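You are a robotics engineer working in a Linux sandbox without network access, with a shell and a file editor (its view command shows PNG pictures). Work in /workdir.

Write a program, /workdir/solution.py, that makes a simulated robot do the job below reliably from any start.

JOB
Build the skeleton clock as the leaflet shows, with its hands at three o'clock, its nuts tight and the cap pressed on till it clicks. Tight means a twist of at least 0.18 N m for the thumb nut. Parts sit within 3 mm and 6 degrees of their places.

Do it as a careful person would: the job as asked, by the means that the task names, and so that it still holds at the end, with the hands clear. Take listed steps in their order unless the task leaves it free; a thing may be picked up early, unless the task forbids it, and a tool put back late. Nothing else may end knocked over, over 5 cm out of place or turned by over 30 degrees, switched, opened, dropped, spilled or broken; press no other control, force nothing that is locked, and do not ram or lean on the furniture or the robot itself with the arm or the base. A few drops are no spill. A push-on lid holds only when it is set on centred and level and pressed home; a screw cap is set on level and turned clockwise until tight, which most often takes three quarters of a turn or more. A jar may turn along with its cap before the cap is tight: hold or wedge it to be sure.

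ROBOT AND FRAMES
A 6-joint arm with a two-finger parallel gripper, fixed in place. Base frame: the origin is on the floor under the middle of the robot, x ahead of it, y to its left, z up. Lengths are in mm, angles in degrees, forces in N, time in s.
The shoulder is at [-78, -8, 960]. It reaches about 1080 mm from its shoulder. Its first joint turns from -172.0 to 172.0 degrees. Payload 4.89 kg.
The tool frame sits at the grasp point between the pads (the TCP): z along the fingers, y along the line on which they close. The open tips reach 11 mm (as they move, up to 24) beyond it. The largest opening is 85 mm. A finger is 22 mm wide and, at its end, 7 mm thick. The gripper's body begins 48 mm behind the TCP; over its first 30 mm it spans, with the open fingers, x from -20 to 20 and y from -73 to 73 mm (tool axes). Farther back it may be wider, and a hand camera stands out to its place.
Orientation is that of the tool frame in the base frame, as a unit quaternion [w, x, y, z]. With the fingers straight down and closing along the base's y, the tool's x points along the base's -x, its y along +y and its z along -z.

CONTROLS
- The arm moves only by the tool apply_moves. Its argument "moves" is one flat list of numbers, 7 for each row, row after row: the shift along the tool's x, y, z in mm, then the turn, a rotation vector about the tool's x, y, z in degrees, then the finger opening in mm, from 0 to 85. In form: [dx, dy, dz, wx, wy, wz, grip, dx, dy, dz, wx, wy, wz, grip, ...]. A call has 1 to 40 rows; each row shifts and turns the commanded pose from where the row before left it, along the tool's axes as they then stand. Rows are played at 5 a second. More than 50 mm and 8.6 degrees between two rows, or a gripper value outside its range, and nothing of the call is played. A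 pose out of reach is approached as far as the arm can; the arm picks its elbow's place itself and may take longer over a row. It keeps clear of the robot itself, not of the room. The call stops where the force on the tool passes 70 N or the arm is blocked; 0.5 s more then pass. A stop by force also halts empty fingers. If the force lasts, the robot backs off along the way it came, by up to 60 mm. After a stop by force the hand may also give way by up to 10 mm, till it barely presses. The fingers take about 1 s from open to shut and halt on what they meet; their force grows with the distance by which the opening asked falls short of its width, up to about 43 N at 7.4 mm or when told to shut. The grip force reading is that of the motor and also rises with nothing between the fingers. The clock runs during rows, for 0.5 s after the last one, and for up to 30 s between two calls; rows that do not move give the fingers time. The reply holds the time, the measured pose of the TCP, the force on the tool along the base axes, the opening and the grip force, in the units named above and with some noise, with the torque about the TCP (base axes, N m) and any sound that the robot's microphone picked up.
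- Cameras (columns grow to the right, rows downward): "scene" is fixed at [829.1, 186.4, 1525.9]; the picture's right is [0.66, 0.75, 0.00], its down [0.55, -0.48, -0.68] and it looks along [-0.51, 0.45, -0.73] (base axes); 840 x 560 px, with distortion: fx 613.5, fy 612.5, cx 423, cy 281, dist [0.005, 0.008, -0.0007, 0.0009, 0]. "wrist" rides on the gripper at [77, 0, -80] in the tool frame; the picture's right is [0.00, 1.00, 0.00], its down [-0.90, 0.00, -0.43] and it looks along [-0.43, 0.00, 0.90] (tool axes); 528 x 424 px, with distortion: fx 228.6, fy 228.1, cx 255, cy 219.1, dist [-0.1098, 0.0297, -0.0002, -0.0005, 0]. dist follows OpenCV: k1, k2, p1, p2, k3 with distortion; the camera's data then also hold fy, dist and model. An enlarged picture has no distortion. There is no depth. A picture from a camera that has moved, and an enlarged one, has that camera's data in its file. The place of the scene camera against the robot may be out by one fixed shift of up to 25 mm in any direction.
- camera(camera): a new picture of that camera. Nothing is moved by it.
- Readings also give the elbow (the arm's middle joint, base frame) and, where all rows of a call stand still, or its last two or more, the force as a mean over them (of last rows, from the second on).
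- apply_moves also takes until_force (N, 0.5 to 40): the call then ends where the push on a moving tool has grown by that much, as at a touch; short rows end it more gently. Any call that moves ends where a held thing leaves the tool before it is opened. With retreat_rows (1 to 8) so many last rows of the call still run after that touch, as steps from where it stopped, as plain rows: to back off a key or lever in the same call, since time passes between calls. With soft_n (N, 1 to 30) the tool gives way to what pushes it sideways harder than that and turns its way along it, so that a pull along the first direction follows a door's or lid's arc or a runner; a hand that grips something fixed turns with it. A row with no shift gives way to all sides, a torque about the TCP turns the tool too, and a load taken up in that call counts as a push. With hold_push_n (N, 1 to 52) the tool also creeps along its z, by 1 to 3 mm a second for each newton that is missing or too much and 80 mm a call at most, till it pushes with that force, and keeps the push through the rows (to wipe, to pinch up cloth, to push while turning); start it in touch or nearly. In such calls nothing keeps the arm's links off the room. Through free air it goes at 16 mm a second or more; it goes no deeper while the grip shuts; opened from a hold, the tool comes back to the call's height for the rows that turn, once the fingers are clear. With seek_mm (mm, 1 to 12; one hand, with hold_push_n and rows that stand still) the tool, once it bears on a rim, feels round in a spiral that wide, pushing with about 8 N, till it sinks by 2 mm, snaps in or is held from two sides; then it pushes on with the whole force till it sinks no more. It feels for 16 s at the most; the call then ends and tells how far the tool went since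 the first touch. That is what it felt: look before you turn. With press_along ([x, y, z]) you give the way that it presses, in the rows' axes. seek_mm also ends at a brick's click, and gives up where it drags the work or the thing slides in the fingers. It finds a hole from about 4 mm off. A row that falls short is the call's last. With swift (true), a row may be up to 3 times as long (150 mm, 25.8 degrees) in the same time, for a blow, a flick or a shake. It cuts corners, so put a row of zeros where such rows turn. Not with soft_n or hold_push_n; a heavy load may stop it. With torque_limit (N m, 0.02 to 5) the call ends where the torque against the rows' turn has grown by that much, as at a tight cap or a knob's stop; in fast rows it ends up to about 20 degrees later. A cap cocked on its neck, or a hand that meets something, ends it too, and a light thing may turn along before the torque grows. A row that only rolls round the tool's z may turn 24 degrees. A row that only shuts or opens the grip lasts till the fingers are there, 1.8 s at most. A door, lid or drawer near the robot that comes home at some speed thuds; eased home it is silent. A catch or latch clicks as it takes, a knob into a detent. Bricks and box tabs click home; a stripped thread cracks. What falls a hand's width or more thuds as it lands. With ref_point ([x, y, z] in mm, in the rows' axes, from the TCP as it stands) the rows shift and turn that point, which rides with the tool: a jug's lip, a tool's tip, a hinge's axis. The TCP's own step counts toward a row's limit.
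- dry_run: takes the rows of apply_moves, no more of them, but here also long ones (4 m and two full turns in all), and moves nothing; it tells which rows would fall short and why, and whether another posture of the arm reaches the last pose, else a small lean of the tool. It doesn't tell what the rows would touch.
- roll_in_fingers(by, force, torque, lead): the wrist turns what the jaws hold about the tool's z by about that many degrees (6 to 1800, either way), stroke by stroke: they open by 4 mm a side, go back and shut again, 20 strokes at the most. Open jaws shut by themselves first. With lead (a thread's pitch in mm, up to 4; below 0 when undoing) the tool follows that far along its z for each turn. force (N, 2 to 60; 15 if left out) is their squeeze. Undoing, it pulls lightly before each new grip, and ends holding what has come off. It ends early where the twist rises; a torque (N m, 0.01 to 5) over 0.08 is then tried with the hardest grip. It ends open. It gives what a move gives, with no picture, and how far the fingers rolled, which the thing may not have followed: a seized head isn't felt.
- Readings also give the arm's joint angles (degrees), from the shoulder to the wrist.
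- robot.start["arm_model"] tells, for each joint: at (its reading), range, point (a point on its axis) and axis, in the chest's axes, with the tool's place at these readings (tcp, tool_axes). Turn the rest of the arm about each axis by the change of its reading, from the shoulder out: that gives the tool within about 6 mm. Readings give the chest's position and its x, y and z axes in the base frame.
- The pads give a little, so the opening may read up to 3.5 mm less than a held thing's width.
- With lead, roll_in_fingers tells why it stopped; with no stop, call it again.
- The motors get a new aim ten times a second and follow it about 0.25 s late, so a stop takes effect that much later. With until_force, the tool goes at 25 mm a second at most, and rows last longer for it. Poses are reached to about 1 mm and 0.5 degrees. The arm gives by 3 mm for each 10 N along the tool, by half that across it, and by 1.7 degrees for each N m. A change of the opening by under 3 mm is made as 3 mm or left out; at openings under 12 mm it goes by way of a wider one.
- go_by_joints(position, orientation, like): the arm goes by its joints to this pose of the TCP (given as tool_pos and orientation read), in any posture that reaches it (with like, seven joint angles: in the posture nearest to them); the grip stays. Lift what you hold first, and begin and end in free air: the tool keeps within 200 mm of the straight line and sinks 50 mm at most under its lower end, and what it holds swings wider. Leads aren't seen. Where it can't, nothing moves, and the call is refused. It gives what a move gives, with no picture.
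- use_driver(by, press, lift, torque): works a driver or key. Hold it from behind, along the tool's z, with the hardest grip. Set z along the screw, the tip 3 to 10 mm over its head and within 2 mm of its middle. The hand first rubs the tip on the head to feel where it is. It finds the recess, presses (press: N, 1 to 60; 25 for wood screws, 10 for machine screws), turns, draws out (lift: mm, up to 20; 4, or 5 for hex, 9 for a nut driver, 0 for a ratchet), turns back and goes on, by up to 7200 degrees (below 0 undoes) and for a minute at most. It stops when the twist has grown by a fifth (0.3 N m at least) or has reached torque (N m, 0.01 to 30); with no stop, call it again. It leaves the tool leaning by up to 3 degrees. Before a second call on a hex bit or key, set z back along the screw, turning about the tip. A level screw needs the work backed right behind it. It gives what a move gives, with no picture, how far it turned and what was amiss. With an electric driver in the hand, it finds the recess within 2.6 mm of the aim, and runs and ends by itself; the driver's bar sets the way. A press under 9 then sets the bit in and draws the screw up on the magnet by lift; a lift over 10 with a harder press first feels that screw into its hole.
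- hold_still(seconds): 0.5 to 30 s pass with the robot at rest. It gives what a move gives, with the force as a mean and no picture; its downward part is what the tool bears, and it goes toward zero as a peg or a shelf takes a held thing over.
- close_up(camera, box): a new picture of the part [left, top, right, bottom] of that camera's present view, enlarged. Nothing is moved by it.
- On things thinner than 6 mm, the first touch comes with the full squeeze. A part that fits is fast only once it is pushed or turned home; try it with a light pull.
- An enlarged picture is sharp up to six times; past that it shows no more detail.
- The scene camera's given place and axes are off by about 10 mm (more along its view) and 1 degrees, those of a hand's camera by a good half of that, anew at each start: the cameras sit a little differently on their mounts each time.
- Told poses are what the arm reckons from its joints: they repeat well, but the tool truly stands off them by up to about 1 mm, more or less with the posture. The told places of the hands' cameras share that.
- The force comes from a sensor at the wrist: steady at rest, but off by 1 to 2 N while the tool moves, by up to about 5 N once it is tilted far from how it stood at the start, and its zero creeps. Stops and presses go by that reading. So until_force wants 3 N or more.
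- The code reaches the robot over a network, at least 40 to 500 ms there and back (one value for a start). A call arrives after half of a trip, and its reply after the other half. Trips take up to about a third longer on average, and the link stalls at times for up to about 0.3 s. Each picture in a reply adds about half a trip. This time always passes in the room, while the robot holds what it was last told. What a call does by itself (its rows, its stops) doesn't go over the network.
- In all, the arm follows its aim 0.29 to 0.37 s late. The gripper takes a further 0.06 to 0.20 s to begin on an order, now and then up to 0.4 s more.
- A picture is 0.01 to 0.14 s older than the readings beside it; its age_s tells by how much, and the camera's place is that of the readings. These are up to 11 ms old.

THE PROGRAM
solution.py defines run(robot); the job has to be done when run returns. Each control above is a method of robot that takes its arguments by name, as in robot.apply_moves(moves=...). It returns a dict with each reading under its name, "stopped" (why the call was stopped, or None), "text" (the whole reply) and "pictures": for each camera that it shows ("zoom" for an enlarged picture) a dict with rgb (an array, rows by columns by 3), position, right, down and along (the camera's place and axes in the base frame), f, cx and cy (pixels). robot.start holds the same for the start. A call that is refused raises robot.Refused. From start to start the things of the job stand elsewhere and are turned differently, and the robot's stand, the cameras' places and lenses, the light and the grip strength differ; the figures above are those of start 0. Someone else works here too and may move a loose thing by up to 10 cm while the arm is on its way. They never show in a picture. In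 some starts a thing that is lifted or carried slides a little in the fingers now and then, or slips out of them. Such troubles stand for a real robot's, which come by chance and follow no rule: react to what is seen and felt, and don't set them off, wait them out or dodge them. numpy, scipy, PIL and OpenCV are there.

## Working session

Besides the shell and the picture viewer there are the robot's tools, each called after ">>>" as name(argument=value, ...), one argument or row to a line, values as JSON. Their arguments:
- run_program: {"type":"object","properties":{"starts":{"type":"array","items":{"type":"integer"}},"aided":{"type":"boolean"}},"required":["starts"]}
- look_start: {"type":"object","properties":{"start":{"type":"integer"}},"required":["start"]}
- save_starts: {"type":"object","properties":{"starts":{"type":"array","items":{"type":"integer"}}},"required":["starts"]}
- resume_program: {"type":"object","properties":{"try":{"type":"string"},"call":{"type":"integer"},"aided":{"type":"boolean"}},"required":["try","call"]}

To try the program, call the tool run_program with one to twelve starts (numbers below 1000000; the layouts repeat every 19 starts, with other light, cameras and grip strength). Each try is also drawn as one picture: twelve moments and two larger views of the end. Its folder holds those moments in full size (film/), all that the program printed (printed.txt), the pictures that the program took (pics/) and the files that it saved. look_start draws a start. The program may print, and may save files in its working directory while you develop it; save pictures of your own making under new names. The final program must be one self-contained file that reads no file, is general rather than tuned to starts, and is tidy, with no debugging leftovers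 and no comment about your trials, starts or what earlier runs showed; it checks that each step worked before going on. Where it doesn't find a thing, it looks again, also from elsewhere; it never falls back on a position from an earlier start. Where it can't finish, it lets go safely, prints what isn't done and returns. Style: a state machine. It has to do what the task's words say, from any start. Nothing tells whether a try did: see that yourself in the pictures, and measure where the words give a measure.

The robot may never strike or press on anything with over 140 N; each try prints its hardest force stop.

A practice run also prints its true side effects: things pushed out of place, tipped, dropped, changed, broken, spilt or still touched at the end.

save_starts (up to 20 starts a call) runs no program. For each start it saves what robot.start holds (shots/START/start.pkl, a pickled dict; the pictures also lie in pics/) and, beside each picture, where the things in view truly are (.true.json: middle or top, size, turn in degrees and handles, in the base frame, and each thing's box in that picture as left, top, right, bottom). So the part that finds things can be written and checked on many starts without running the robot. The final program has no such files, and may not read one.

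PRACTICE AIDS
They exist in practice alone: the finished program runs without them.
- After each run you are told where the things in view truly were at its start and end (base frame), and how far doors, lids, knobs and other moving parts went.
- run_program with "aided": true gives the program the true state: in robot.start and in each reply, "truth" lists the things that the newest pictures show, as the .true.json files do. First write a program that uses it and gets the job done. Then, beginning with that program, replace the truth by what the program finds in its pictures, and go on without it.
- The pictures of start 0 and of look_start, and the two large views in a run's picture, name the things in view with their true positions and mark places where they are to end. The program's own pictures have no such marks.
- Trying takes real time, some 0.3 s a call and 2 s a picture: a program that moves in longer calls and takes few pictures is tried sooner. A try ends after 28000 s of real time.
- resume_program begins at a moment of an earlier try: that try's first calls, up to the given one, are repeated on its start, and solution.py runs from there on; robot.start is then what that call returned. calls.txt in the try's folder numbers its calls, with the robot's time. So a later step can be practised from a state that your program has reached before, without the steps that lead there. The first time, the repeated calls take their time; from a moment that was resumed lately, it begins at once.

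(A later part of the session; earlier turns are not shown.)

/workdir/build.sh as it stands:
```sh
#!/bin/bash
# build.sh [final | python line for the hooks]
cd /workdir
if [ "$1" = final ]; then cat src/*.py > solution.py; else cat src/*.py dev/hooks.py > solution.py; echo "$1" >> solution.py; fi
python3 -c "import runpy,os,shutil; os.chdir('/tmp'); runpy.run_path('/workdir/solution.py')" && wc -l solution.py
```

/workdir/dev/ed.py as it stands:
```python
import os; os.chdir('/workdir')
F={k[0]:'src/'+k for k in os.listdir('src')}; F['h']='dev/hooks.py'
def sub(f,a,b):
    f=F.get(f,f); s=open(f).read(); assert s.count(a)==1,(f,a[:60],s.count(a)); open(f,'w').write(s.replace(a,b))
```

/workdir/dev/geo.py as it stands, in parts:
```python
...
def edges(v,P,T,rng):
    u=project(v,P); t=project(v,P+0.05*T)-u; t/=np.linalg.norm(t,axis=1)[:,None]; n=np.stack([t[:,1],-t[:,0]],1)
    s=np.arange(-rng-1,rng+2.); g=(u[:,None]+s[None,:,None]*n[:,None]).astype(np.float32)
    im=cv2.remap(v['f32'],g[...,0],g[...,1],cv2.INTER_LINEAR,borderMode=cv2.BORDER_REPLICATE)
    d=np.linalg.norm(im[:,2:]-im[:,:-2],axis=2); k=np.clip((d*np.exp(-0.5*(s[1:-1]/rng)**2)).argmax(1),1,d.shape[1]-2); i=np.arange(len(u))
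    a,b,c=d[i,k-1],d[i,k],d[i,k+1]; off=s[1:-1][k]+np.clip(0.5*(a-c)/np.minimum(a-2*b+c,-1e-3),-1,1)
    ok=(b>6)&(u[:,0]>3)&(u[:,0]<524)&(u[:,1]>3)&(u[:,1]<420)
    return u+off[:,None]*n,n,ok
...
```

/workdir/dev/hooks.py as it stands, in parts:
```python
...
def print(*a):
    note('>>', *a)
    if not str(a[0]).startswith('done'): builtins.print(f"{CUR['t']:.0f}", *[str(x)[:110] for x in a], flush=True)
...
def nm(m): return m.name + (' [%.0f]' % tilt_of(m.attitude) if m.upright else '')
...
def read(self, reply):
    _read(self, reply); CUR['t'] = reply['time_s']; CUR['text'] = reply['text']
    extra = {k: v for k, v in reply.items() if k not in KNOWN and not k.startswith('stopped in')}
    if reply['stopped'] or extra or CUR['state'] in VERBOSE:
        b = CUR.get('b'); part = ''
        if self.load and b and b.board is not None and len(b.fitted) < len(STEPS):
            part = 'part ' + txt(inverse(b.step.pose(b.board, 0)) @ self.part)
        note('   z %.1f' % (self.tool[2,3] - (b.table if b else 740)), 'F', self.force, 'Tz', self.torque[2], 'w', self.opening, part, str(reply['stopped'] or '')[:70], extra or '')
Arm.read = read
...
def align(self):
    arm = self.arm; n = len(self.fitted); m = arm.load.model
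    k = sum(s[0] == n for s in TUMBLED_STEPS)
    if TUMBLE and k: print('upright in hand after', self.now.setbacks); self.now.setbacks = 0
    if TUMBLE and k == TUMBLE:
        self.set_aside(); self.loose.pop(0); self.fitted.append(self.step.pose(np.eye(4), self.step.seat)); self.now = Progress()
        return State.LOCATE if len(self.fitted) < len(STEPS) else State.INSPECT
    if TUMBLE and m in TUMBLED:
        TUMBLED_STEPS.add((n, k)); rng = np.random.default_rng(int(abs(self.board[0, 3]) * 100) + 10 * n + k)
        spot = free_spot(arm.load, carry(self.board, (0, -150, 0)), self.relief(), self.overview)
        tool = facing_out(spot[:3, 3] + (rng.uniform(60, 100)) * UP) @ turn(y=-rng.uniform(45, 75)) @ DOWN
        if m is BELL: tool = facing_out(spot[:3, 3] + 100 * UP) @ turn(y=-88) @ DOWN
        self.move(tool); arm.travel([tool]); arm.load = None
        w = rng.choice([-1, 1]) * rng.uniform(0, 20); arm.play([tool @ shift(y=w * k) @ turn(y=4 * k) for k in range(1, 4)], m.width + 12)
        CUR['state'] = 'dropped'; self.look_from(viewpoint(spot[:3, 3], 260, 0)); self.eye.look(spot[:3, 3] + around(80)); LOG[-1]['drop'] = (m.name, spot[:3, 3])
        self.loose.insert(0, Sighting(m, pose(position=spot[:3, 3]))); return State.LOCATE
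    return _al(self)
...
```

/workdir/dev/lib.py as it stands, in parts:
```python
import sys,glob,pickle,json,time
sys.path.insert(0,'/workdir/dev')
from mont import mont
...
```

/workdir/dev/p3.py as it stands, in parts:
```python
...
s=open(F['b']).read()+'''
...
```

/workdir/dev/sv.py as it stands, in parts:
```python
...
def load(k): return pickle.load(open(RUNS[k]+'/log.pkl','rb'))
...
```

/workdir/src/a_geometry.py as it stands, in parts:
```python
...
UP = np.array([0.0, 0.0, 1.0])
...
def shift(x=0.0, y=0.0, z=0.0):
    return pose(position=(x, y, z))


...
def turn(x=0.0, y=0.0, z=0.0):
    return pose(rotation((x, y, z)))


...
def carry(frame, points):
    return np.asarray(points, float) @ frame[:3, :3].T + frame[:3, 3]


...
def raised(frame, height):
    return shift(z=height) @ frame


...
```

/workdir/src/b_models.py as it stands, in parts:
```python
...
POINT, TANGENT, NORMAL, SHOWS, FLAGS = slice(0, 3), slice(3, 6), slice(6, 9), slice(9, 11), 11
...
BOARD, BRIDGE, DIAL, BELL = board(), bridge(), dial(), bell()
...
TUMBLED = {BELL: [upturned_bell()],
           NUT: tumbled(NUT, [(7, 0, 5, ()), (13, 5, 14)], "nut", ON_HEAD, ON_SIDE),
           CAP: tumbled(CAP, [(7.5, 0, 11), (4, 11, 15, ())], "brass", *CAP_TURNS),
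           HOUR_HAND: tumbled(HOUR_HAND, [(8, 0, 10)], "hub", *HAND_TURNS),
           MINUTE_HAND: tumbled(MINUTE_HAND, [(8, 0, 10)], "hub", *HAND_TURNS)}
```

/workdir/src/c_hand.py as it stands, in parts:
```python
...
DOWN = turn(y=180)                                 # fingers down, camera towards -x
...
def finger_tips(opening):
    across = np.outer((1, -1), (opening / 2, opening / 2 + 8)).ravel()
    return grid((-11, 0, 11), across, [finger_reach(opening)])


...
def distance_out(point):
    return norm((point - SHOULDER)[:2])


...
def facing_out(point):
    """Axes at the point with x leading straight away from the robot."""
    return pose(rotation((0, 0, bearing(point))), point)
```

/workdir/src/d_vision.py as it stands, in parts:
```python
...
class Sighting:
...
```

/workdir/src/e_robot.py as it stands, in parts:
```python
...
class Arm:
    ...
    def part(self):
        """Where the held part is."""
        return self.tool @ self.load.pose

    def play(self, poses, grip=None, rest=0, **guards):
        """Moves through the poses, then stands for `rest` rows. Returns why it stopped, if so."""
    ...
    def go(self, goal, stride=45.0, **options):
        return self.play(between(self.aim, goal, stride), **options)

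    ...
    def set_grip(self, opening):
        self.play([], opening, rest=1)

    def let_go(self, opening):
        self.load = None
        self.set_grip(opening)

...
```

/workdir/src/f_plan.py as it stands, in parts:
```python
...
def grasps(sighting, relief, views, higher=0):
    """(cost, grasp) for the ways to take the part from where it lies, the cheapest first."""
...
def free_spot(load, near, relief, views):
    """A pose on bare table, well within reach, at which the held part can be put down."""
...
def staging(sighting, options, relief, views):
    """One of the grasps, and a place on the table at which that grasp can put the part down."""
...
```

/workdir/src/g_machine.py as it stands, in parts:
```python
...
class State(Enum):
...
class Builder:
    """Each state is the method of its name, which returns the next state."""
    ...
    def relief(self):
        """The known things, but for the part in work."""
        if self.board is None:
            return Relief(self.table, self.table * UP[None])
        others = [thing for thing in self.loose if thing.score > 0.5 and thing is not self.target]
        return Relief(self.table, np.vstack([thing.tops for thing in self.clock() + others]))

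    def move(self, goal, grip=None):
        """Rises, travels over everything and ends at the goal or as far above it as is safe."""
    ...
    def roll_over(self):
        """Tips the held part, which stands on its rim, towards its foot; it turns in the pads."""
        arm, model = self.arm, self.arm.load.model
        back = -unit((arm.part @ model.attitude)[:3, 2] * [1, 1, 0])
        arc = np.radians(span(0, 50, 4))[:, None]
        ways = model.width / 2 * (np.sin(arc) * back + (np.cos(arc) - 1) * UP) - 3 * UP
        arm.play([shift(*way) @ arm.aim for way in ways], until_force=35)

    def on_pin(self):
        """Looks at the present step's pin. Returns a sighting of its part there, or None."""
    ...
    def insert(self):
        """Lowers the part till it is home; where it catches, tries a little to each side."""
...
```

>>> run_program(
  starts=[1,7,3],
)

```text
start 1: the program ran to its end; ended at 249 s after 119 calls; force stops 0; side effects: none; picture: runs/027_start1/film.png
truly, at the start (base frame, mm): clock backboard middle [740.0, 366.0, 790.0], turned -37.0 degrees; copper gear middle [571.0, 472.0, 748.0], turned 47.0 degrees; steel gear middle [670.0, 532.0, 765.0], turned -128.0 degrees; brass gear middle [638.0, 640.0, 756.0], turned 79.0 degrees; steel bridge middle [877.0, 153.0, 755.0], turned -41.0 degrees; clock dial middle [993.0, 245.0, 757.0], turned -123.0 degrees; hour hand middle [538.0, 394.0, 745.0], turned -95.0 degrees; minute hand middle [503.0, 327.0, 745.0], turned -32.0 degrees; clock bell middle [374.0, 559.0, 750.0], turned -67.0 degrees; thumb nut middle [657.0, 169.0, 747.0], turned 65.0 degrees; thumb nut middle [769.0, 164.0, 747.0], turned 117.0 degrees; thumb nut middle [848.0, 104.0, 747.0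], turned 146.0 degrees; brass cap middle [470.0, 539.0, 747.0], turned 78.0 degrees
truly, at the end (base frame, mm): clock backboard middle [740.0, 366.0, 790.0], turned -37.0 degrees; copper gear middle [571.0, 472.0, 748.0], turned 47.0 degrees; steel gear middle [670.0, 532.0, 765.0], turned -128.0 degrees; brass gear middle [638.0, 640.0, 756.0], turned 79.0 degrees; steel bridge middle [877.0, 153.0, 755.0], turned -41.0 degrees; clock dial middle [993.0, 245.0, 757.0], turned -123.0 degrees; hour hand middle [538.0, 394.0, 745.0], turned -95.0 degrees; minute hand middle [503.0, 327.0, 745.0], turned -32.0 degrees; clock bell middle [449.0, 398.0, 750.0], turned -79.0 degrees; thumb nut middle [657.0, 169.0, 747.0], turned 65.0 degrees; thumb nut middle [769.0, 164.0, 747.0], turned 117.0 degrees; thumb nut middle [848.0, 104.0, 747.0], turned 146.0 degrees; brass cap middle [470.0, 539.0, 747.0], turned 78.0 degrees; dial rest middle [930.0, 213.0, 746.0], turned -41.0 degrees; leaflet middle [907.0, 625.0, 873.0], turned -50.0 degrees; peg board middle [585.0, 622.0, 752.0], turned -53.0 degrees
120 bell 0.78 tilt 0
138 ALIGN: the bell slipped out of the fingers
203 bell 0.76 tilt 1
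215 upright in hand after 2
224 ALIGN: the arm did not get where it was sent (it fell short)
224 upright in hand after 1
end 249 s, real 191 s, cpu 37, 363 MB, steps 1

start 7: the program ran to its end; ended at 701 s after 364 calls; force stops 0; side effects: none; picture: runs/027_start7/film.png
truly, at the start (base frame, mm): clock backboard middle [360.0, 737.0, 790.0], turned -7.0 degrees; copper gear middle [145.0, 600.0, 748.0], turned -110.0 degrees; steel gear middle [62.0, 546.0, 751.0], turned -31.0 degrees; brass gear middle [136.0, 797.0, 769.0], turned -82.0 degrees; steel bridge middle [591.0, 608.0, 755.0], turned -17.0 degrees; clock dial middle [599.0, 744.0, 758.0], turned 71.0 degrees; hour hand middle [148.0, 679.0, 745.0], turned -25.0 degrees; minute hand middle [60.0, 681.0, 745.0], turned 162.0 degrees; clock bell middle [-139.0, 732.0, 750.0], turned 124.0 degrees; thumb nut middle [386.0, 561.0, 747.0], turned 170.0 degrees; thumb nut middle [562.0, 518.0, 747.0], turned -66.0 degrees; thumb nut middle [722.0, 627.0, 747.0], turned -176.0 degrees; brass cap middle [34.0, 565.0, 747.0], turned 154.0 degrees
truly, at the end (base frame, mm): clock backboard middle [360.0, 737.0, 790.0], turned -7.0 degrees; copper gear middle [145.0, 600.0, 748.0], turned -110.0 degrees; steel gear middle [60.0, 546.0, 751.0], turned -31.0 degrees; brass gear middle [137.0, 797.0, 769.0], turned -82.0 degrees; steel bridge middle [591.0, 608.0, 755.0], turned -17.0 degrees; clock dial middle [599.0, 744.0, 758.0], turned 71.0 degrees; hour hand middle [148.0, 679.0, 745.0], turned -25.0 degrees; minute hand middle [60.0, 681.0, 745.0], turned 162.0 degrees; clock bell middle [7.0, 641.0, 750.0], turned 3.0 degrees; thumb nut middle [386.0, 561.0,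 747.0], turned 170.0 degrees; thumb nut middle [562.0, 518.0, 747.0], turned -66.0 degrees; thumb nut middle [722.0, 627.0, 747.0], turned -176.0 degrees; brass cap middle [33.0, 565.0, 747.0], turned 153.0 degrees; leaflet middle [426.0, 1043.0, 873.0], turned 3.0 degrees; dial rest middle [615.0, 684.0, 746.0], turned -17.0 degrees; peg board middle [83.0, 811.0, 752.0], turned 10.0 degrees
108 bell 0.74 tilt 1
121 ALIGN: the bell slipped out of the fingers
187 bell 0.74 tilt 1
193 GRASP: the bell is no longer where it lay
250 bell 0.74 tilt 1
264 upright in hand after 3
267 ALIGN: the bell slipped out of the fingers
332 bell [180] 0.79 tilt 0
378 bell [180] 0.73 tilt 0
431 bell 0.54 tilt 1
445 GRASP: the fingers closed to 50.0 mm, not on the bell
498 bell [180] 0.78 tilt 0
550 bell 0.52 tilt 5
564 GRASP: the fingers closed to 50.0 mm, not on the bell
619 bell [180] 0.79 tilt 0
666 bell 0.75 tilt 1
680 upright in hand after 9.0
end 701 s, real 510 s, cpu 96, 367 MB, steps 1

start 3: the program ran to its end; ended at 156 s after 79 calls; force stops 0; side effects: none; picture: runs/027_start3/film.png
truly, at the start (base frame, mm): clock backboard middle [353.0, 671.0, 790.0], turned 1.0 degrees; copper gear middle [48.0, 560.0, 748.0], turned -27.0 degrees; steel gear middle [188.0, 870.0, 751.0], turned -175.0 degrees; brass gear middle [-18.0, 698.0, 755.0], turned -63.0 degrees; steel bridge middle [670.0, 658.0, 755.0], turned 13.0 degrees; clock dial middle [665.0, 848.0, 758.0], turned -30.0 degrees; hour hand middle [168.0, 677.0, 745.0], turned 49.0 degrees; minute hand middle [176.0, 518.0, 745.0], turned -72.0 degrees; clock bell middle [73.0, 889.0, 750.0], turned 41.0 degrees; thumb nut middle [496.0, 645.0, 747.0], turned -40.0 degrees; thumb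 nut middle [652.0, 581.0, 747.0], turned 57.0 degrees; thumb nut middle [565.0, 544.0, 747.0], turned 76.0 degrees; brass cap middle [65.0, 718.0, 747.0], turned 19.0 degrees
truly, at the end (base frame, mm): clock backboard middle [353.0, 671.0, 790.0], turned 1.0 degrees; copper gear middle [48.0, 560.0, 748.0], turned -27.0 degrees; steel gear middle [188.0, 870.0, 751.0], turned -175.0 degrees; brass gear middle [-18.0, 698.0, 755.0], turned -63.0 degrees; steel bridge middle [670.0, 658.0, 755.0], turned 13.0 degrees; clock dial middle [665.0, 848.0, 758.0], turned -30.0 degrees; hour hand middle [168.0, 677.0, 745.0], turned 49.0 degrees; minute hand middle [176.0, 518.0, 745.0], turned -72.0 degrees; clock bell middle [182.0, 572.0, 750.0], turned 11.0 degrees; thumb nut middle [496.0, 645.0, 747.0], turned -40.0 degrees; thumb nut middle [652.0, 581.0, 747.0], turned 57.0 degrees; thumb nut middle [565.0, 544.0, 747.0], turned 76.0 degrees; brass cap middle [65.0, 718.0, 747.0], turned 19.0 degrees; dial rest middle [652.0, 736.0, 746.0], turned 13.0 degrees; peg board middle [67.0, 780.0, 752.0], turned 0.0 degrees
108 bell 0.76 tilt 2
128 ALIGN: the arm did not get where it was sent (it fell short)
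128 upright in hand after 1
133 ALIGN: the arm did not get where it was sent (it fell short)
133 upright in hand after 1
end 156 s, real 136 s, cpu 29, 291 MB, steps 1
```

```bash
cd /workdir && grep -v "^.\{17\}   z" runs/027_start7/notes.txt | sed -n '/ 26[0-9]\./,$p' | grep -v "board n" | cut -c1-200 | head -150
```

```text
  264.0 grasp      load [-97.91 813.84 740.61] tilt 0.0 yaw -1.7
  264.0 grasp    >> upright in hand after 3
  267.4 grasp      travel fail: wanted [303.51 544.03 949.09] tilt 92.0 yaw -114.1 is [ 35.4 725.1 830.3] tilt 150.6 yaw -95.1 posture [(np.float64(724.0), np.float64(-3.0)), (np.float64(601.0), np.fl
  267.4 grasp    >> ALIGN: the bell slipped out of the fingers
  267.4 recover  -- bell pic 62
  269.3 verify   -- bell pic 62
  277.0 verify     on pin None
  277.0 survey   -- bell pic 65
  320.9 survey      bell [180] [  3.48 652.25 739.78] tilt 1.0 yaw 0.0 0.74
  320.9 survey      bell [ 61.31 545.75 739.47] tilt 1.7 yaw 0.3 0.64
  320.9 survey      bell [667.74 579.84 738.  ] tilt 10.6 yaw -0.2 0.44
  320.9 survey      bell [587.68 607.42 738.26] tilt 6.8 yaw 0.0 0.41
  320.9 survey      bell [514.36 628.14 737.43] tilt 15.9 yaw 1.3 0.39
  320.9 locate   -- bell pic 78
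  331.7 locate   >> bell [180] 0.79 tilt 0
  331.7 choose_g -- bell pic 80
  331.7 choose_g    bell [180] [  3.84 652.17 740.61] tilt 0.0 yaw 0.0 0.79 lean 32 posture [428.   4.] spot [-78.69 647.17 765.32] tilt 80.0 yaw -88.1
  331.7 grasp    -- bell pic 80
  351.3 grasp      load [  3.82 652.19 740.61] tilt 0.0 yaw 0.0
  351.3 set_asid -- bell pic 81
  368.7 locate   -- bell pic 81
  378.1 locate   >> bell [180] 0.73 tilt 0
  378.1 choose_g -- bell pic 83
  378.1 choose_g    bell [180] [-80.35 648.55 740.61] tilt 0.0 yaw 0.0 0.73 lean 32 posture [459.  26.] spot [-87.88 643.55 765.32] tilt 80.0 yaw -85.6
  378.1 grasp    -- bell pic 83
  398.8 grasp      load [-80.22 648.47 740.61] tilt 0.0 yaw 0.0
  398.8 set_asid -- bell pic 84
  415.8 locate   -- bell pic 84
  425.6 locate   -- bell pic 86
  431.3 locate   >> bell 0.54 tilt 1
  431.3 choose_g -- bell pic 88
  431.3 choose_g    bell [ 61.41 546.37 742.35] tilt 0.8 yaw 0.7 0.54 lean 0 posture [436. -21.] spot None
  431.3 grasp    -- bell pic 88
  444.6 grasp    >> GRASP: the fingers closed to 50.0 mm, not on the bell
  444.6 recover  -- bell pic 89
  445.9 survey   -- bell pic 89
  487.5 survey      bell [180] [-107.49  643.1   740.48] tilt 0.9 yaw 0.0 0.71
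  487.5 survey      bell [ 60.45 548.71 742.1 ] tilt 9.3 yaw -0.2 0.59
  487.5 survey      bell [719.33 621.2  742.84] tilt 11.4 yaw -0.3 0.45
  487.5 survey      bell [589.87 606.14 737.33] tilt 5.2 yaw -0.7 0.45
  487.5 survey      bell [670.97 577.64 737.7 ] tilt 15.5 yaw 0.9 0.43
  487.5 survey      bell [509.76 632.82 737.6 ] tilt 4.5 yaw 0.4 0.39
  487.5 locate   -- bell pic 102
  498.4 locate   >> bell [180] 0.78 tilt 0
  498.4 choose_g -- bell pic 104
  498.4 choose_g    bell [180] [-107.46  643.31  740.61] tilt 0.0 yaw -0.0 0.78 lean 32 posture [433.  -5.] spot [-69.99 608.31 765.3 ] tilt 80.0 yaw -91.4
  498.4 grasp    -- bell pic 104
  516.6 grasp      load [-107.52  643.23  740.61] tilt 0.0 yaw -0.0
  516.6 set_asid -- bell pic 105
  534.9 locate   -- bell pic 105
  544.4 locate   -- bell pic 107
  550.3 locate   >> bell 0.52 tilt 5
  550.3 choose_g -- bell pic 109
  550.3 choose_g    bell [ 60.97 547.92 743.07] tilt 4.8 yaw -1.6 0.52 lean 0 posture [411. -19.] spot None
  550.3 grasp    -- bell pic 109
  563.5 grasp    >> GRASP: the fingers closed to 50.0 mm, not on the bell
  563.5 recover  -- bell pic 110
  564.8 survey   -- bell pic 110
  608.5 survey      bell [180] [-85.63 598.32 740.51] tilt 0.8 yaw 0.0 0.76
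  608.5 survey      bell [ 58.91 544.57 741.58] tilt 3.9 yaw -0.0 0.59
  608.5 survey      bell [-87.21 599.83 758.97] tilt 45.9 yaw 9.9 0.54
  608.5 survey      bell [589.64 603.39 738.33] tilt 12.5 yaw -0.6 0.45
  608.5 survey      bell [666.25 579.07 737.86] tilt 14.5 yaw -1.7 0.40
  608.5 survey      bell [525.46 641.98 748.82] tilt 58.3 yaw -19.6 0.39
  608.5 locate   -- bell pic 123
  619.0 locate   >> bell [180] 0.79 tilt 0
  619.0 choose_g -- bell pic 125
  619.0 choose_g    bell [180] [-85.54 598.28 740.61] tilt 0.0 yaw 0.0 0.79 lean 32 posture [391.   7.] spot [-33.07 608.28 765.31] tilt 80.0 yaw -89.1
  619.0 grasp    -- bell pic 125
  639.2 grasp      load [-86.01 598.3  740.62] tilt 0.0 yaw 0.0
  639.2 set_asid -- bell pic 126
  656.7 locate   -- bell pic 126
  665.9 locate   >> bell 0.75 tilt 1
  665.9 choose_g -- bell pic 128
  665.9 choose_g    bell [ 10.47 615.37 740.61] tilt 0.0 yaw 0.3 0.75 lean 0 posture [504.  -2.] spot None
  665.9 grasp    -- bell pic 128
  680.2 grasp      load [ 10.72 615.59 740.61] tilt 0.0 yaw 0.5
  680.2 grasp    >> upright in hand after 9.0
  680.2 set_asid -- bell pic 129
  682.5 set_asid   in hand pic 129 d [0.49 0.19 0.  ] rot [ 0.13 -0.13 -0.19] score 0.42
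  690.5 inspect  --  pic 130
```

```bash
cd /workdir && grep "set_asid" runs/027_start7/notes.txt | cut -c1-220 | head -80; grep "travel fail" runs/027_start*/notes.txt | cut -c1-700
```

```text
  351.3 set_asid -- bell pic 81
  357.2 set_asid    z 91.1 F [ 1.2 -2.2 -2.5] Tz -0.22 w 54.4 part [-423.51 -226.02   82.6 ] tilt 80.1 yaw -81.0  
  359.6 set_asid    z 53.6 F [ 0.5 -2.  -2. ] Tz -0.2 w 54.4 part [-423.9  -226.11   45.1 ] tilt 80.1 yaw -80.9  
  362.9 set_asid    z 32.2 F [ 0.7 -2.7 -2.4] Tz -0.28 w 54.0 part [-424.35 -225.76   23.7 ] tilt 80.1 yaw -80.9 stopped in row 14: the force on the tool changed by as much as was ask 
  366.5 set_asid    z 27.3 F [ 0.  -3.2 17.6] Tz -0.27 w 54.0 part [-401.48 -221.74   19.18] tilt 80.8 yaw -81.2  
  367.4 set_asid    z 29.1 F [ 0.6 -2.4 -2.3] Tz -0.22 w 54.0 part [-402.25 -223.52   20.58] tilt 80.0 yaw -80.9  
  368.7 set_asid    z 29.1 F [ 0.7 -2.  -1.9] Tz -0.2 w 69.2   
  398.8 set_asid -- bell pic 84
  404.4 set_asid    z 92.6 F [ 0.5 -2.  -2.2] Tz -0.18 w 55.2 part [-432.5  -230.6    84.09] tilt 79.8 yaw -78.3  
  406.7 set_asid    z 55.1 F [ 0.5 -2.3 -1.6] Tz -0.23 w 55.2 part [-432.03 -231.14   46.59] tilt 79.8 yaw -78.3  
  410.1 set_asid    z 33.3 F [ 0.9 -2.5 -1.3] Tz -0.26 w 55.2 part [-432.02 -231.14   24.73] tilt 79.7 yaw -78.2 stopped in row 14: the force on the tool changed by as much as was ask 
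  413.6 set_asid    z 26.6 F [ 0.  -2.1 16. ] Tz -0.16 w 54.0 part [-410.59 -227.04   18.49] tilt 80.6 yaw -78.8  
  414.5 set_asid    z 26.6 F [ 0.8 -1.5 -1.7] Tz -0.2 w 54.0 part [-410.9  -227.82   18.17] tilt 80.0 yaw -78.5  
  415.8 set_asid    z 26.6 F [ 0.4 -1.8 -1.9] Tz -0.2 w 69.2   
  516.6 set_asid -- bell pic 105
  523.2 set_asid    z 92.7 F [ 0.5 -1.8 -2. ] Tz -0.18 w 54.4 part [-410.01 -264.21   84.31] tilt 80.0 yaw -83.8  
  525.5 set_asid    z 54.6 F [ 0.7 -1.8 -2.1] Tz -0.17 w 54.4 part [-410.38 -265.16   46.13] tilt 79.8 yaw -83.9  
  529.0 set_asid    z 31.8 F [ 1.2 -1.6 -2.3] Tz -0.13 w 54.0 part [-410.34 -264.65   23.33] tilt 79.8 yaw -83.9 stopped in row 14: the force on the tool changed by as much as was ask 
  532.5 set_asid    z 27.1 F [ 0.4 -4.9 20.2] Tz -0.23 w 54.0 part [-387.71 -260.14   18.95] tilt 80.4 yaw -84.3  
  533.4 set_asid    z 28.1 F [ 0.4 -2.2 -2.8] Tz -0.23 w 54.0 part [-388.71 -261.66   19.52] tilt 79.6 yaw -84.4  
  534.9 set_asid    z 28.1 F [ 0.5 -1.9 -2. ] Tz -0.2 w 69.2   
  639.2 set_asid -- bell pic 126
  645.4 set_asid    z 93.2 F [-0.1 -1.6 -3.1] Tz -0.14 w 55.6 part [-374.41 -259.12   83.94] tilt 79.9 yaw -81.9  
  647.7 set_asid    z 55.8 F [ 0.4 -2.1 -2.1] Tz -0.2 w 55.6 part [-374.07 -259.47   46.54] tilt 79.9 yaw -81.8  
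  651.0 set_asid    z 34.0 F [ 0.6 -1.8 -1.8] Tz -0.2 w 55.6 part [-374.39 -259.31   24.74] tilt 79.9 yaw -81.8 stopped in row 13: the force on the tool changed by as much as was ask 
  654.5 set_asid    z 22.9 F [ 1.9 -1.3  1.1] Tz -0.17 w 55.6 part [-352.04 -256.25   13.77] tilt 80.2 yaw -81.9  
  655.4 set_asid    z 23.1 F [ 1.1 -1.7 -2.7] Tz -0.17 w 55.6 part [-353.12 -256.97   13.84] tilt 79.9 yaw -81.8  
  656.7 set_asid    z 23.0 F [ 0.3 -1.8 -2.5] Tz -0.18 w 69.6   
  680.2 set_asid -- bell pic 129
  682.5 set_asid    z 75.9 F [ 0.2 -0.8 -2. ] Tz 0.0 w 54.8 part [-339.37 -223.38   55.4 ] tilt 0.1 yaw 7.1  
  682.5 set_asid   in hand pic 129 d [0.49 0.19 0.  ] rot [ 0.13 -0.13 -0.19] score 0.42
  685.0 set_asid    z 42.7 F [ 0.  -1.6 -1.2] Tz -0.01 w 54.8 part [-339.22 -223.22   22.2 ] tilt 0.2 yaw 7.3  
  688.5 set_asid    z 20.5 F [ 0.8 -0.6  0.3] Tz 0.0 w 54.8 part [-339.07 -222.8    -0.  ] tilt 0.2 yaw 7.3 stopped in row 14: the force on the tool changed by as much as was ask 
  689.4 set_asid    z 20.5 F [ 0.8 -0.3 -0.5] Tz 0.0 w 54.8 part [-339.18 -222.72   -0.  ] tilt 0.2 yaw 7.3  
  690.5 set_asid    z 20.5 F [ 0.7 -0.5 -0.3] Tz 0.0 w 66.0   
runs/027_start1/notes.txt:  138.0 grasp      travel fail: wanted [599.9  237.15 948.69] tilt 92.0 yaw -156.3 is [412.8 504.5 824.3] tilt 164.9 yaw -135.8 posture [(np.float64(535.0), np.float64(0.0)), (np.float64(443.0), np.float64(-2.0)), (np.float64(366.0), np.float64(-5.0)), (np.float64(317.0), np.float64(-7.0)), (np.float64(295.0), np.float64(-7.0)), (np.float64(305.0), np.float64(-4.0))] .9, 156.2, 89.3, -1.9] elbow: [199.8, 136.1, 1338.0] joints allow a turn about the tool's z of: [170.0, -170.0] chest position: [0.1, 0.1, 959.8] chest axes: [[1.0, 0.0, 0.0], [0.0, 1.0, 0.0], [0.0, 0.0, 1.0]] stopped in row 5: the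 held thing left the tool; the commanded pose is now the measured one
runs/027_start1/notes.txt:  223.6 grasp      travel fail: wanted [599.68 237.1  840.21] tilt 92.0 yaw -156.3 is [603.3 238.7 882.1] tilt 92.9 yaw -158.4 posture [(np.float64(381.0), np.float64(-1.0))] 3.9] out of reach, approached as far as the arm can: row 1 (row 1: joint 4 at its end (1 is at the shoulder); short by 19.0 mm and 1.0 degrees) joints allow a turn about the tool's z of: [170.0, -170.0] chest position: [0.1, 0.1, 959.8] chest axes: [[1.0, 0.0, 0.0], [0.0, 1.0, 0.0], [0.0, 0.0, 1.0]]
runs/027_start3/notes.txt:  127.7 grasp      travel fail: wanted [185.73 581.88 840.12] tilt 92.0 yaw -102.2 is [186.4 585.4 876.8] tilt 92.6 yaw -106.4 posture [(np.float64(386.0), np.float64(-1.0))] .9] out of reach, approached as far as the arm can: row 1 (row 1: joint 4 at its end (1 is at the shoulder); short by 36.0 mm and 1.0 degrees) joints allow a turn about the tool's z of: [170.0, -170.0] chest position: [0.1, -0.0, 959.8] chest axes: [[1.0, 0.0, 0.0], [0.0, 1.0, 0.0], [0.0, 0.0, 1.0]]
runs/027_start3/notes.txt:  133.3 recover    travel fail: wanted [185.73 581.88 840.12] tilt 92.0 yaw -102.2 is [186.3 585.5 871. ] tilt 93.1 yaw -97.2 posture [(np.float64(386.0), np.float64(-1.0))] .0] out of reach, approached as far as the arm can: row 1 (row 1: joint 4 at its end (1 is at the shoulder); short by 31.0 mm and 1.0 degrees) joints allow a turn about the tool's z of: [170.0, -170.0] chest position: [0.1, -0.0, 959.8] chest axes: [[1.0, 0.0, 0.0], [0.0, 1.0, 0.0], [0.0, 0.0, 1.0]]
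runs/027_start7/notes.txt:  121.2 grasp      travel fail: wanted [303.38 544.11 949.09] tilt 92.0 yaw -114.1 is [-51.2 694.  825.4] tilt 162.5 yaw -91.2 posture [(np.float64(654.0), np.float64(1.0)), (np.float64(540.0), np.float64(-1.0)), (np.float64(442.0), np.float64(-2.0)), (np.float64(371.0), np.float64(-5.0)), (np.float64(329.0), np.float64(-6.0)), (np.float64(321.0), np.float64(-4.0))] .1, 89.4, -0.8] elbow: [62.0, 247.1, 1305.9] joints allow a turn about the tool's z of: [170.0, -170.0] chest position: [-0.1, 0.1, 960.1] chest axes: [[1.0, -0.0001, 0.0], [0.0001, 1.0, 0.0], [0.0, 0.0, 1.0]] stopped in row 6: the held thing left the tool; the commanded pose is now the measured one
runs/027_start7/notes.txt:  267.4 grasp      travel fail: wanted [303.51 544.03 949.09] tilt 92.0 yaw -114.1 is [ 35.4 725.1 830.3] tilt 150.6 yaw -95.1 posture [(np.float64(724.0), np.float64(-3.0)), (np.float64(601.0), np.float64(-3.0)), (np.float64(494.0), np.float64(-4.0)), (np.float64(412.0), np.float64(-5.0)), (np.float64(357.0), np.float64(-6.0)), (np.float64(333.0), np.float64(-4.0))] .4, 170.2, 87.9, -3.8] elbow: [94.9, 257.1, 1296.9] joints allow a turn about the tool's z of: [170.0, -170.0] chest position: [-0.1, 0.1, 960.1] chest axes: [[1.0, 0.0, 0.0], [0.0, 1.0, 0.0], [0.0, 0.0, 1.0]] stopped in row 8: the held thing left the tool; the commanded pose is now the measured one
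```

```bash
cd /workdir && cat > /tmp/e1.py <<'EOF'
import sys; sys.path.insert(0,'/workdir/dev')
from ed import *
sub('g', '''        """Tips the held part, which stands on its rim, towards its foot; it turns in the pads."""
''', '''        """Rolls the part on its rim towards its foot; held lightly, it turns in the pads."""
''')
sub('g', '''        ways = model.width / 2 * (np.sin(arc) * back + (np.cos(arc) - 1) * UP) - 3 * UP
        arm.play([shift(*way) @ arm.aim for way in ways], until_force=35)
''', '''        ways = model.width / 2 * (np.sin(arc) * back + (np.cos(arc) - 1) * UP) - 3 * UP
        arm.set_grip(arm.opening + 0.6)
        arm.play([shift(*way) @ arm.aim for way in ways], until_force=35)
''')
sub('h', '''        if m is BELL: tool = facing_out(spot[:3, 3] + 100 * UP) @ turn(y=-88) @ DOWN
''', '''        if m is BELL:
            spot = free_spot(arm.load, carry(facing_out(arm.tool[:3, 3]), (800 - distance_out(arm.tool[:3, 3]), 0, 0)), self.relief(), self.overview)
            tool = facing_out(spot[:3, 3] + 75 * UP) @ turn(y=-78) @ DOWN
''')
sub('h', ''''Tz', self.torque[2], 'w', self.opening,''', ''''Tz', self.torque[2], 'w', self.opening, 'G', reply['gripper_force'],''')
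EOF
python3 /tmp/e1.py && ./build.sh "ONLY=[7]; TUMBLE=4; VERBOSE.add('set_aside')"
```

```text
2224 solution.py
```

>>> run_program(
  starts=[1,3],
)

```text
start 1: the program ran to its end; ended at 181 s after 81 calls; force stops 0; side effects: none; picture: runs/028_start1/film.png
truly, at the start (base frame, mm): clock backboard middle [740.0, 366.0, 790.0], turned -37.0 degrees; copper gear middle [571.0, 472.0, 748.0], turned 47.0 degrees; steel gear middle [670.0, 532.0, 765.0], turned -128.0 degrees; brass gear middle [638.0, 640.0, 756.0], turned 79.0 degrees; steel bridge middle [877.0, 153.0, 755.0], turned -41.0 degrees; clock dial middle [993.0, 245.0, 757.0], turned -123.0 degrees; hour hand middle [538.0, 394.0, 745.0], turned -95.0 degrees; minute hand middle [503.0, 327.0, 745.0], turned -32.0 degrees; clock bell middle [374.0, 559.0, 750.0], turned -67.0 degrees; thumb nut middle [657.0, 169.0, 747.0], turned 65.0 degrees; thumb nut middle [769.0, 164.0, 747.0], turned 117.0 degrees; thumb nut middle [848.0, 104.0, 747.0], turned 146.0 degrees; brass cap middle [470.0, 539.0, 747.0], turned 78.0 degrees
truly, at the end (base frame, mm): clock backboard middle [740.0, 366.0, 790.0], turned -37.0 degrees; copper gear middle [571.0, 472.0, 748.0], turned 47.0 degrees; steel gear middle [670.0, 532.0, 765.0], turned -128.0 degrees; brass gear middle [638.0, 640.0, 756.0], turned 79.0 degrees; steel bridge middle [877.0, 153.0, 755.0], turned -41.0 degrees; clock dial middle [993.0, 245.0, 757.0], turned -123.0 degrees; hour hand middle [538.0, 394.0, 745.0], turned -95.0 degrees; minute hand middle [503.0, 327.0, 745.0], turned -32.0 degrees; clock bell middle [412.0, 704.0, 750.0], turned -66.0 degrees; thumb nut middle [657.0, 169.0,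 747.0], turned 65.0 degrees; thumb nut middle [769.0, 164.0, 747.0], turned 117.0 degrees; thumb nut middle [848.0, 104.0, 747.0], turned 146.0 degrees; brass cap middle [470.0, 539.0, 747.0], turned 78.0 degrees; dial rest middle [930.0, 213.0, 746.0], turned -41.0 degrees; leaflet middle [907.0, 625.0, 873.0], turned -50.0 degrees; peg board middle [585.0, 622.0, 752.0], turned -53.0 degrees
116 bell 0.78 tilt 0
139 ALIGN: the arm did not get where it was sent (stopped in row 3: the arm was blocked (forearm on something outs
139 upright in hand after 1
144 ALIGN: the arm did not get where it was sent (stopped in row 3: the arm was blocked (forearm on something outs
144 upright in hand after 1
150 ALIGN: the arm did not get where it was sent (stopped in row 3: the arm was blocked (forearm on something outs
150 upright in hand after 1
154 ALIGN: the arm did not get where it was sent (stopped in row 4: the arm was blocked (forearm on something outs
154 upright in hand after 1
end 180 s, real 133 s, cpu 30, 296 MB, steps 1

start 3: the program ran to its end; ended at 537 s after 282 calls; force stops 0; side effects: none; picture: runs/028_start3/film.png
truly, at the start (base frame, mm): clock backboard middle [353.0, 671.0, 790.0], turned 1.0 degrees; copper gear middle [48.0, 560.0, 748.0], turned -27.0 degrees; steel gear middle [188.0, 870.0, 751.0], turned -175.0 degrees; brass gear middle [-18.0, 698.0, 755.0], turned -63.0 degrees; steel bridge middle [670.0, 658.0, 755.0], turned 13.0 degrees; clock dial middle [665.0, 848.0, 758.0], turned -30.0 degrees; hour hand middle [168.0, 677.0, 745.0], turned 49.0 degrees; minute hand middle [176.0, 518.0, 745.0], turned -72.0 degrees; clock bell middle [73.0, 889.0, 750.0], turned 41.0 degrees; thumb nut middle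 [496.0, 645.0, 747.0], turned -40.0 degrees; thumb nut middle [652.0, 581.0, 747.0], turned 57.0 degrees; thumb nut middle [565.0, 544.0, 747.0], turned 76.0 degrees; brass cap middle [65.0, 718.0, 747.0], turned 19.0 degrees
truly, at the end (base frame, mm): clock backboard middle [353.0, 671.0, 790.0], turned 1.0 degrees; copper gear middle [48.0, 563.0, 748.0], turned -26.0 degrees; steel gear middle [188.0, 871.0, 751.0], turned -176.0 degrees; brass gear middle [-18.0, 698.0, 755.0], turned -63.0 degrees; steel bridge middle [670.0, 658.0, 755.0], turned 13.0 degrees; clock dial middle [665.0, 848.0, 758.0], turned -30.0 degrees; hour hand middle [168.0, 677.0, 745.0], turned 49.0 degrees; minute hand middle [176.0, 518.0, 745.0], turned -72.0 degrees; clock bell middle [-145.0, 761.0, 750.0], turned -129.0 degrees; thumb nut middle [496.0, 645.0, 747.0], turned -40.0 degrees; thumb nut middle [652.0, 581.0, 747.0], turned 57.0 degrees; thumb nut middle [565.0, 544.0, 747.0], turned 76.0 degrees; brass cap middle [65.0, 718.0, 747.0], turned 19.0 degrees; dial rest middle [652.0, 736.0, 746.0], turned 13.0 degrees; peg board middle [67.0, 780.0, 752.0], turned 0.0 degrees
105 bell 0.76 tilt 4
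143 bell 0.61 tilt 5
158 GRASP: the fingers closed to 49.2 mm, not on the bell
214 bell [180] 0.76 tilt 0
225 GRASP: the bell is no longer where it lay
278 bell [180] 0.78 tilt 0
330 bell 0.63 tilt 5
343 GRASP: the fingers closed to 49.6 mm, not on the bell
398 bell [180] 0.75 tilt 1
420 SET_ASIDE: the bell slipped out of the fingers
480 bell 0.78 tilt 1
494 upright in hand after 7.0
502 ALIGN: the arm did not get where it was sent (stopped in row 3: the arm was blocked (forearm on something outs
502 upright in hand after 1
507 ALIGN: the arm did not get where it was sent (stopped in row 3: the arm was blocked (forearm on something outs
507 upright in hand after 1
512 ALIGN: the arm did not get where it was sent (stopped in row 3: the arm was blocked (forearm on something outs
512 upright in hand after 1
end 537 s, real 366 s, cpu 73, 382 MB, steps 1
```

```bash
cd /workdir && for s in 1 3; do grep "set_asid    z\|>> bell" runs/028_start$s/notes.txt | grep -v "z [5-9][0-9]\.\|z 1[0-9][0-9]\." | cut -c1-100; done
```

```text
  116.4 locate   >> bell 0.78 tilt 0
  162.0 set_asid    z 42.7 F [-0.1  0.3 -0.1] Tz 0.01 w 55.2 G 28.8 part [-465.93  -13.74   21.6 ] t
  165.6 set_asid    z 21.2 F [-0.1  1.2  1.4] Tz 0.0 w 55.2 G 28.3 part [-465.8   -13.26    0.1 ] ti
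  166.6 set_asid    z 21.2 F [-0.1  1.   1. ] Tz 0.01 w 55.2 G 28.4 part [-465.72  -13.2     0.1 ] t
  168.1 set_asid    z 21.1 F [0.  0.8 1. ] Tz 0.01 w 66.4 G 0.0   {'hardest press of base, trunk or 
  105.2 locate   >> bell 0.76 tilt 4
  143.2 locate   >> bell 0.61 tilt 5
  214.2 locate   >> bell [180] 0.76 tilt 0
  278.3 locate   >> bell [180] 0.78 tilt 0
  306.7 set_asid    z 33.8 F [-2.9 -0.4  0.4] Tz -0.11 w 55.5 G 39.1 part [-234.95 -152.24   24.65] 
  308.2 set_asid    z 33.8 F [-3.3 -0.5  0. ] Tz -0.1 w 56.2 G 0.1 part [-234.93 -152.24   24.6 ] ti
  311.8 set_asid    z 21.2 F [-4.3  0.   2.3] Tz -0.12 w 56.2 G 0.2 part [-214.85 -160.     12.07] t
  312.7 set_asid    z 21.3 F [-3.  -0.5  0.5] Tz -0.09 w 56.2 G 0.5 part [-214.75 -160.02   12.15] t
  314.0 set_asid    z 21.3 F [-2.9 -0.4  0.2] Tz -0.07 w 69.6 G 0.1   
  329.8 locate   >> bell 0.63 tilt 5
  398.4 locate   >> bell [180] 0.75 tilt 1
  479.7 locate   >> bell 0.78 tilt 1
  519.5 set_asid    z 43.0 F [-0.3  0.3 -0.8] Tz 0.01 w 54.8 G 39.9 part [-497.34   13.79   22.4 ] t
  523.0 set_asid    z 20.8 F [-0.1 -0.3  0.6] Tz 0.0 w 54.8 G 39.2 part [-497.13   14.24    0.2 ] ti
  523.9 set_asid    z 20.8 F [-0.1 -0.4  0.4] Tz 0.0 w 54.8 G 39.3 part [-497.13   14.29    0.2 ] ti
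  525.2 set_asid    z 20.8 F [-0.2  0.3  0.2] Tz 0.0 w 65.5 G 0.0   {'hardest press of base, trunk o
```

```bash
cd /workdir && cat >> dev/hooks.py <<'EOF'
BELLTEST = 0; SLACKS = []
def bell_test():
    _c, _s, _v, _r = Builder.choose_grasp, Builder.set_aside, Builder.survey, Builder.roll_over
    st = {'n': 0, 'k': 0}
    def survey(self):
        out = _v(self); self.others = [s for s in self.loose if s.score <= 0.67]; self.loose = [s for s in self.loose if s.score > 0.67]; return out
    def choose_grasp(self):
        print(nm(self.target.model), '%.2f' % self.target.score); self.now.setbacks = 0; st['n'] += 1
        if st['n'] > BELLTEST: return State.DONE
        out = _c(self)
        if self.target.model is BELL:
            o = [x for x in grasps(self.target, self.relief(), self.close_views) if -0.56 < x[1][2, 0] < -0.5]
            self.hold, self.spot = staging(self.target, o, self.relief(), self.overview)
        return out
    def set_aside(self):
        arm = self.arm
        if arm.load.model is not BELL: return _s(self)
        c = self.spot[:3, 3]; tool = facing_out(c) @ turn(y=-48) @ DOWN
        low = min(carry(tool @ arm.load.pose, BELL.edges[:, POINT])[:, 2].min(), carry(tool, finger_tips(56))[:, 2].min())
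        tool = raised(tool, self.table + 5 - low); self.move(tool); arm.go(tool, stride=5, until_force=5); c = arm.part[:3, 3]; arm.let_go(72); self.spot = None
        self.loose.insert(0, Sighting(TUMBLED[BELL][0], shift(*c[:2], self.table))); return State.LOCATE
    def roll_over(self):
        globals()['LOOSEN'] = SLACKS[st['k'] % len(SLACKS)]; st['k'] += 1; print('roll', LOOSEN); _r(self)
    Builder.survey, Builder.choose_grasp, Builder.set_aside, Builder.roll_over = survey, choose_grasp, set_aside, roll_over
EOF
sed -i 's/arm.set_grip(arm.opening + 0.6)/arm.set_grip(arm.opening - LOOSEN)/' src/g_machine.py
./build.sh "ONLY=[7]; BELLTEST=10; SLACKS=[1.0,0.4]; VERBOSE.add('set_aside'); bell_test()"
```

```text
2248 solution.py
```

>>> run_program(
  starts=[3],
)

```text
start 3: the program ran to its end; ended at 448 s after 237 calls; force stops 0; side effects: none; picture: runs/029_start3/film.png
truly, at the start (base frame, mm): clock backboard middle [353.0, 671.0, 790.0], turned 1.0 degrees; copper gear middle [48.0, 560.0, 748.0], turned -27.0 degrees; steel gear middle [188.0, 870.0, 751.0], turned -175.0 degrees; brass gear middle [-18.0, 698.0, 755.0], turned -63.0 degrees; steel bridge middle [670.0, 658.0, 755.0], turned 13.0 degrees; clock dial middle [665.0, 848.0, 758.0], turned -30.0 degrees; hour hand middle [168.0, 677.0, 745.0], turned 49.0 degrees; minute hand middle [176.0, 518.0, 745.0], turned -72.0 degrees; clock bell middle [73.0, 889.0, 750.0], turned 41.0 degrees; thumb nut middle [496.0, 645.0, 747.0], turned -40.0 degrees; thumb nut middle [652.0, 581.0, 747.0], turned 57.0 degrees; thumb nut middle [565.0, 544.0, 747.0], turned 76.0 degrees; brass cap middle [65.0, 718.0, 747.0], turned 19.0 degrees
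truly, at the end (base frame, mm): clock backboard middle [353.0, 671.0, 790.0], turned 1.0 degrees; steel gear middle [188.0, 870.0, 751.0], turned -175.0 degrees; steel bridge middle [670.0, 658.0, 755.0], turned 13.0 degrees; clock dial middle [665.0, 848.0, 758.0], turned -30.0 degrees; hour hand middle [168.0, 677.0, 745.0], turned 49.0 degrees; minute hand middle [176.0, 518.0, 745.0], turned -72.0 degrees; clock bell middle [-153.0, 842.0, 750.0], turned 124.0 degrees; thumb nut middle [496.0, 645.0, 747.0], turned -40.0 degrees; thumb nut middle [652.0, 581.0, 747.0], turned 57.0 degrees; thumb nut middle [565.0, 544.0, 747.0], turned 76.0 degrees; brass cap middle [65.0, 718.0, 747.0], turned 19.0 degrees; peg board middle [67.0, 780.0, 752.0], turned 0.0 degrees
110 SEARCH_CLOCK: the bell is not seen
170 bell 0.73
196 bell 0.74
226 bell 0.75
252 bell 0.73
280 bell 0.73
307 bell 0.73
335 bell 0.74
362 bell 0.74
390 bell 0.74
419 bell 0.73
448 bell 0.74
end 448 s, real 303 s, cpu 56, 356 MB, steps 0
```

```bash
cd /workdir && for s in 3; do grep "set_asid    z\|>> " runs/029_start$s/notes.txt | grep -v "z [4-9][0-9]\.\|z 1[0-9][0-9]\.\|w 69" | cut -c1-72; done
```

```text
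  110.0 search_c >> SEARCH_CLOCK: the bell is not seen
  169.8 locate   >> bell 0.73
  195.9 locate   >> bell 0.74
  226.0 locate   >> bell 0.75
  251.5 locate   >> bell 0.73
  280.1 locate   >> bell 0.73
  306.6 locate   >> bell 0.73
  334.7 locate   >> bell 0.74
  362.3 locate   >> bell 0.74
  389.9 locate   >> bell 0.74
  419.0 locate   >> bell 0.73
  448.3 locate   >> bell 0.74
```

```bash
cd /workdir && sed -i 's/if -0.56 < x\[1\]\[2, 0\] < -0.5\]/if 0.65 < x[1][2, 0]]/; s/tool = facing_out(c) @ turn(y=-48) @ DOWN/tool = facing_out(c) @ turn(y=-40) @ DOWN/; s/s.score <= 0.67/s.score <= 0.62/; s/s.score > 0.67/s.score > 0.62/' dev/hooks.py
./build.sh "ONLY=[7]; BELLTEST=10; SLACKS=[1.0,0.4]; VERBOSE.add('set_aside'); bell_test()"
```

```text
2248 solution.py
```

>>> run_program(
  starts=[1],
)

```text
start 1: the program ran to its end; ended at 697 s after 315 calls; force stops 0; side effects: none; picture: runs/030_start1/film.png
truly, at the start (base frame, mm): clock backboard middle [740.0, 366.0, 790.0], turned -37.0 degrees; copper gear middle [571.0, 472.0, 748.0], turned 47.0 degrees; steel gear middle [670.0, 532.0, 765.0], turned -128.0 degrees; brass gear middle [638.0, 640.0, 756.0], turned 79.0 degrees; steel bridge middle [877.0, 153.0, 755.0], turned -41.0 degrees; clock dial middle [993.0, 245.0, 757.0], turned -123.0 degrees; hour hand middle [538.0, 394.0, 745.0], turned -95.0 degrees; minute hand middle [503.0, 327.0, 745.0], turned -32.0 degrees; clock bell middle [374.0, 559.0, 750.0], turned -67.0 degrees; thumb nut middle [657.0, 169.0, 747.0], turned 65.0 degrees; thumb nut middle [769.0, 164.0, 747.0], turned 117.0 degrees; thumb nut middle [848.0, 104.0, 747.0], turned 146.0 degrees; brass cap middle [470.0, 539.0, 747.0], turned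 78.0 degrees
truly, at the end (base frame, mm): clock backboard middle [740.0, 366.0, 790.0], turned -37.0 degrees; copper gear middle [571.0, 472.0, 748.0], turned 47.0 degrees; steel gear middle [670.0, 532.0, 765.0], turned -128.0 degrees; brass gear middle [638.0, 640.0, 756.0], turned 79.0 degrees; steel bridge middle [877.0, 153.0, 755.0], turned -41.0 degrees; clock dial middle [993.0, 245.0, 757.0], turned -123.0 degrees; hour hand middle [538.0, 394.0, 745.0], turned -95.0 degrees; minute hand middle [503.0, 327.0, 745.0], turned -32.0 degrees; clock bell middle [259.0, 699.0, 750.0], turned 154.0 degrees; thumb nut middle [657.0, 169.0, 747.0], turned 65.0 degrees; thumb nut middle [769.0, 164.0, 747.0], turned 117.0 degrees; thumb nut middle [848.0, 104.0, 747.0], turned 146.0 degrees; brass cap middle [470.0, 539.0, 747.0], turned 78.0 degrees; peg board middle [585.0, 622.0, 752.0], turned -53.0 degrees; leaflet middle [907.0, 625.0, 873.0], turned -50.0 degrees
117 bell 0.78
136 SET_ASIDE: the bell slipped out of the fingers
203 bell 0.79
241 bell 0.54
279 bell [180] 0.74
310 roll 1.0
349 bell 0.61
367 GRASP: the fingers closed to 49.7 mm, not on the bell
425 bell [180] 0.73
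455 roll 0.4
473 bell 0.45
482 GRASP: the bell is no longer where it lay
541 bell [180] 0.75
574 roll 1.0
592 bell 0.54
624 bell [180] 0.70
657 roll 0.4
697 bell 0.61
end 697 s, real 468 s, cpu 87, 381 MB, steps 0
```

```bash
cd /workdir && for s in 1; do grep "set_asid    z" runs/030_start$s/notes.txt | grep -v "z [4-9][0-9]\.\|z 1[0-9][0-9]\.\|w 69" | cut -c1-72; done
```

```text
  310.3 set_asid    z 33.2 F [-0.9  0.   0.6] Tz -0.09 w 55.2 G 28.2 par
  312.1 set_asid    z 33.2 F [-1.  -0.2  0.5] Tz -0.12 w 54.0 G 0.1 part
  315.8 set_asid    z 21.1 F [-3.8  0.7  3.4] Tz -0.2 w 54.0 G 0.7 part 
  316.8 set_asid    z 22.2 F [-1.9 -0.3  0.4] Tz -0.18 w 54.0 G 0.0 part
  455.2 set_asid    z 33.2 F [-1.3 -0.3 -0.1] Tz -0.13 w 55.2 G 27.8 par
  456.9 set_asid    z 33.2 F [-1.8 -0.5 -0.5] Tz -0.14 w 55.2 G 0.1 part
  460.5 set_asid    z 21.3 F [-3.8 -0.2  2. ] Tz -0.17 w 55.2 G 0.4 part
  461.6 set_asid    z 21.3 F [-2.5  0.   0. ] Tz -0.15 w 55.2 G 0.0 part
  574.2 set_asid    z 33.2 F [-2. -1. -1.] Tz -0.19 w 54.3 G 27.1 part [
  575.8 set_asid    z 33.4 F [-1.6 -1.2 -1.1] Tz -0.19 w 53.6 G 0.1 part
  579.5 set_asid    z 21.3 F [-2.1  0.   2.2] Tz -0.06 w 53.6 G 0.1 part
  580.5 set_asid    z 21.3 F [-1.4 -0.1  0.8] Tz -0.11 w 53.6 G 0.7 part
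  657.2 set_asid    z 33.7 F [-1.1 -0.6 -0.4] Tz -0.12 w 55.2 G 28.7 par
  658.9 set_asid    z 33.7 F [-1.5 -0.4 -0.7] Tz -0.12 w 55.2 G 0.0 part
  662.6 set_asid    z 21.1 F [-3.1  0.4  2.3] Tz -0.12 w 55.2 G 0.4 part
  663.6 set_asid    z 21.1 F [-3.   0.4  2.4] Tz -0.1 w 55.2 G 0.5 part 
```

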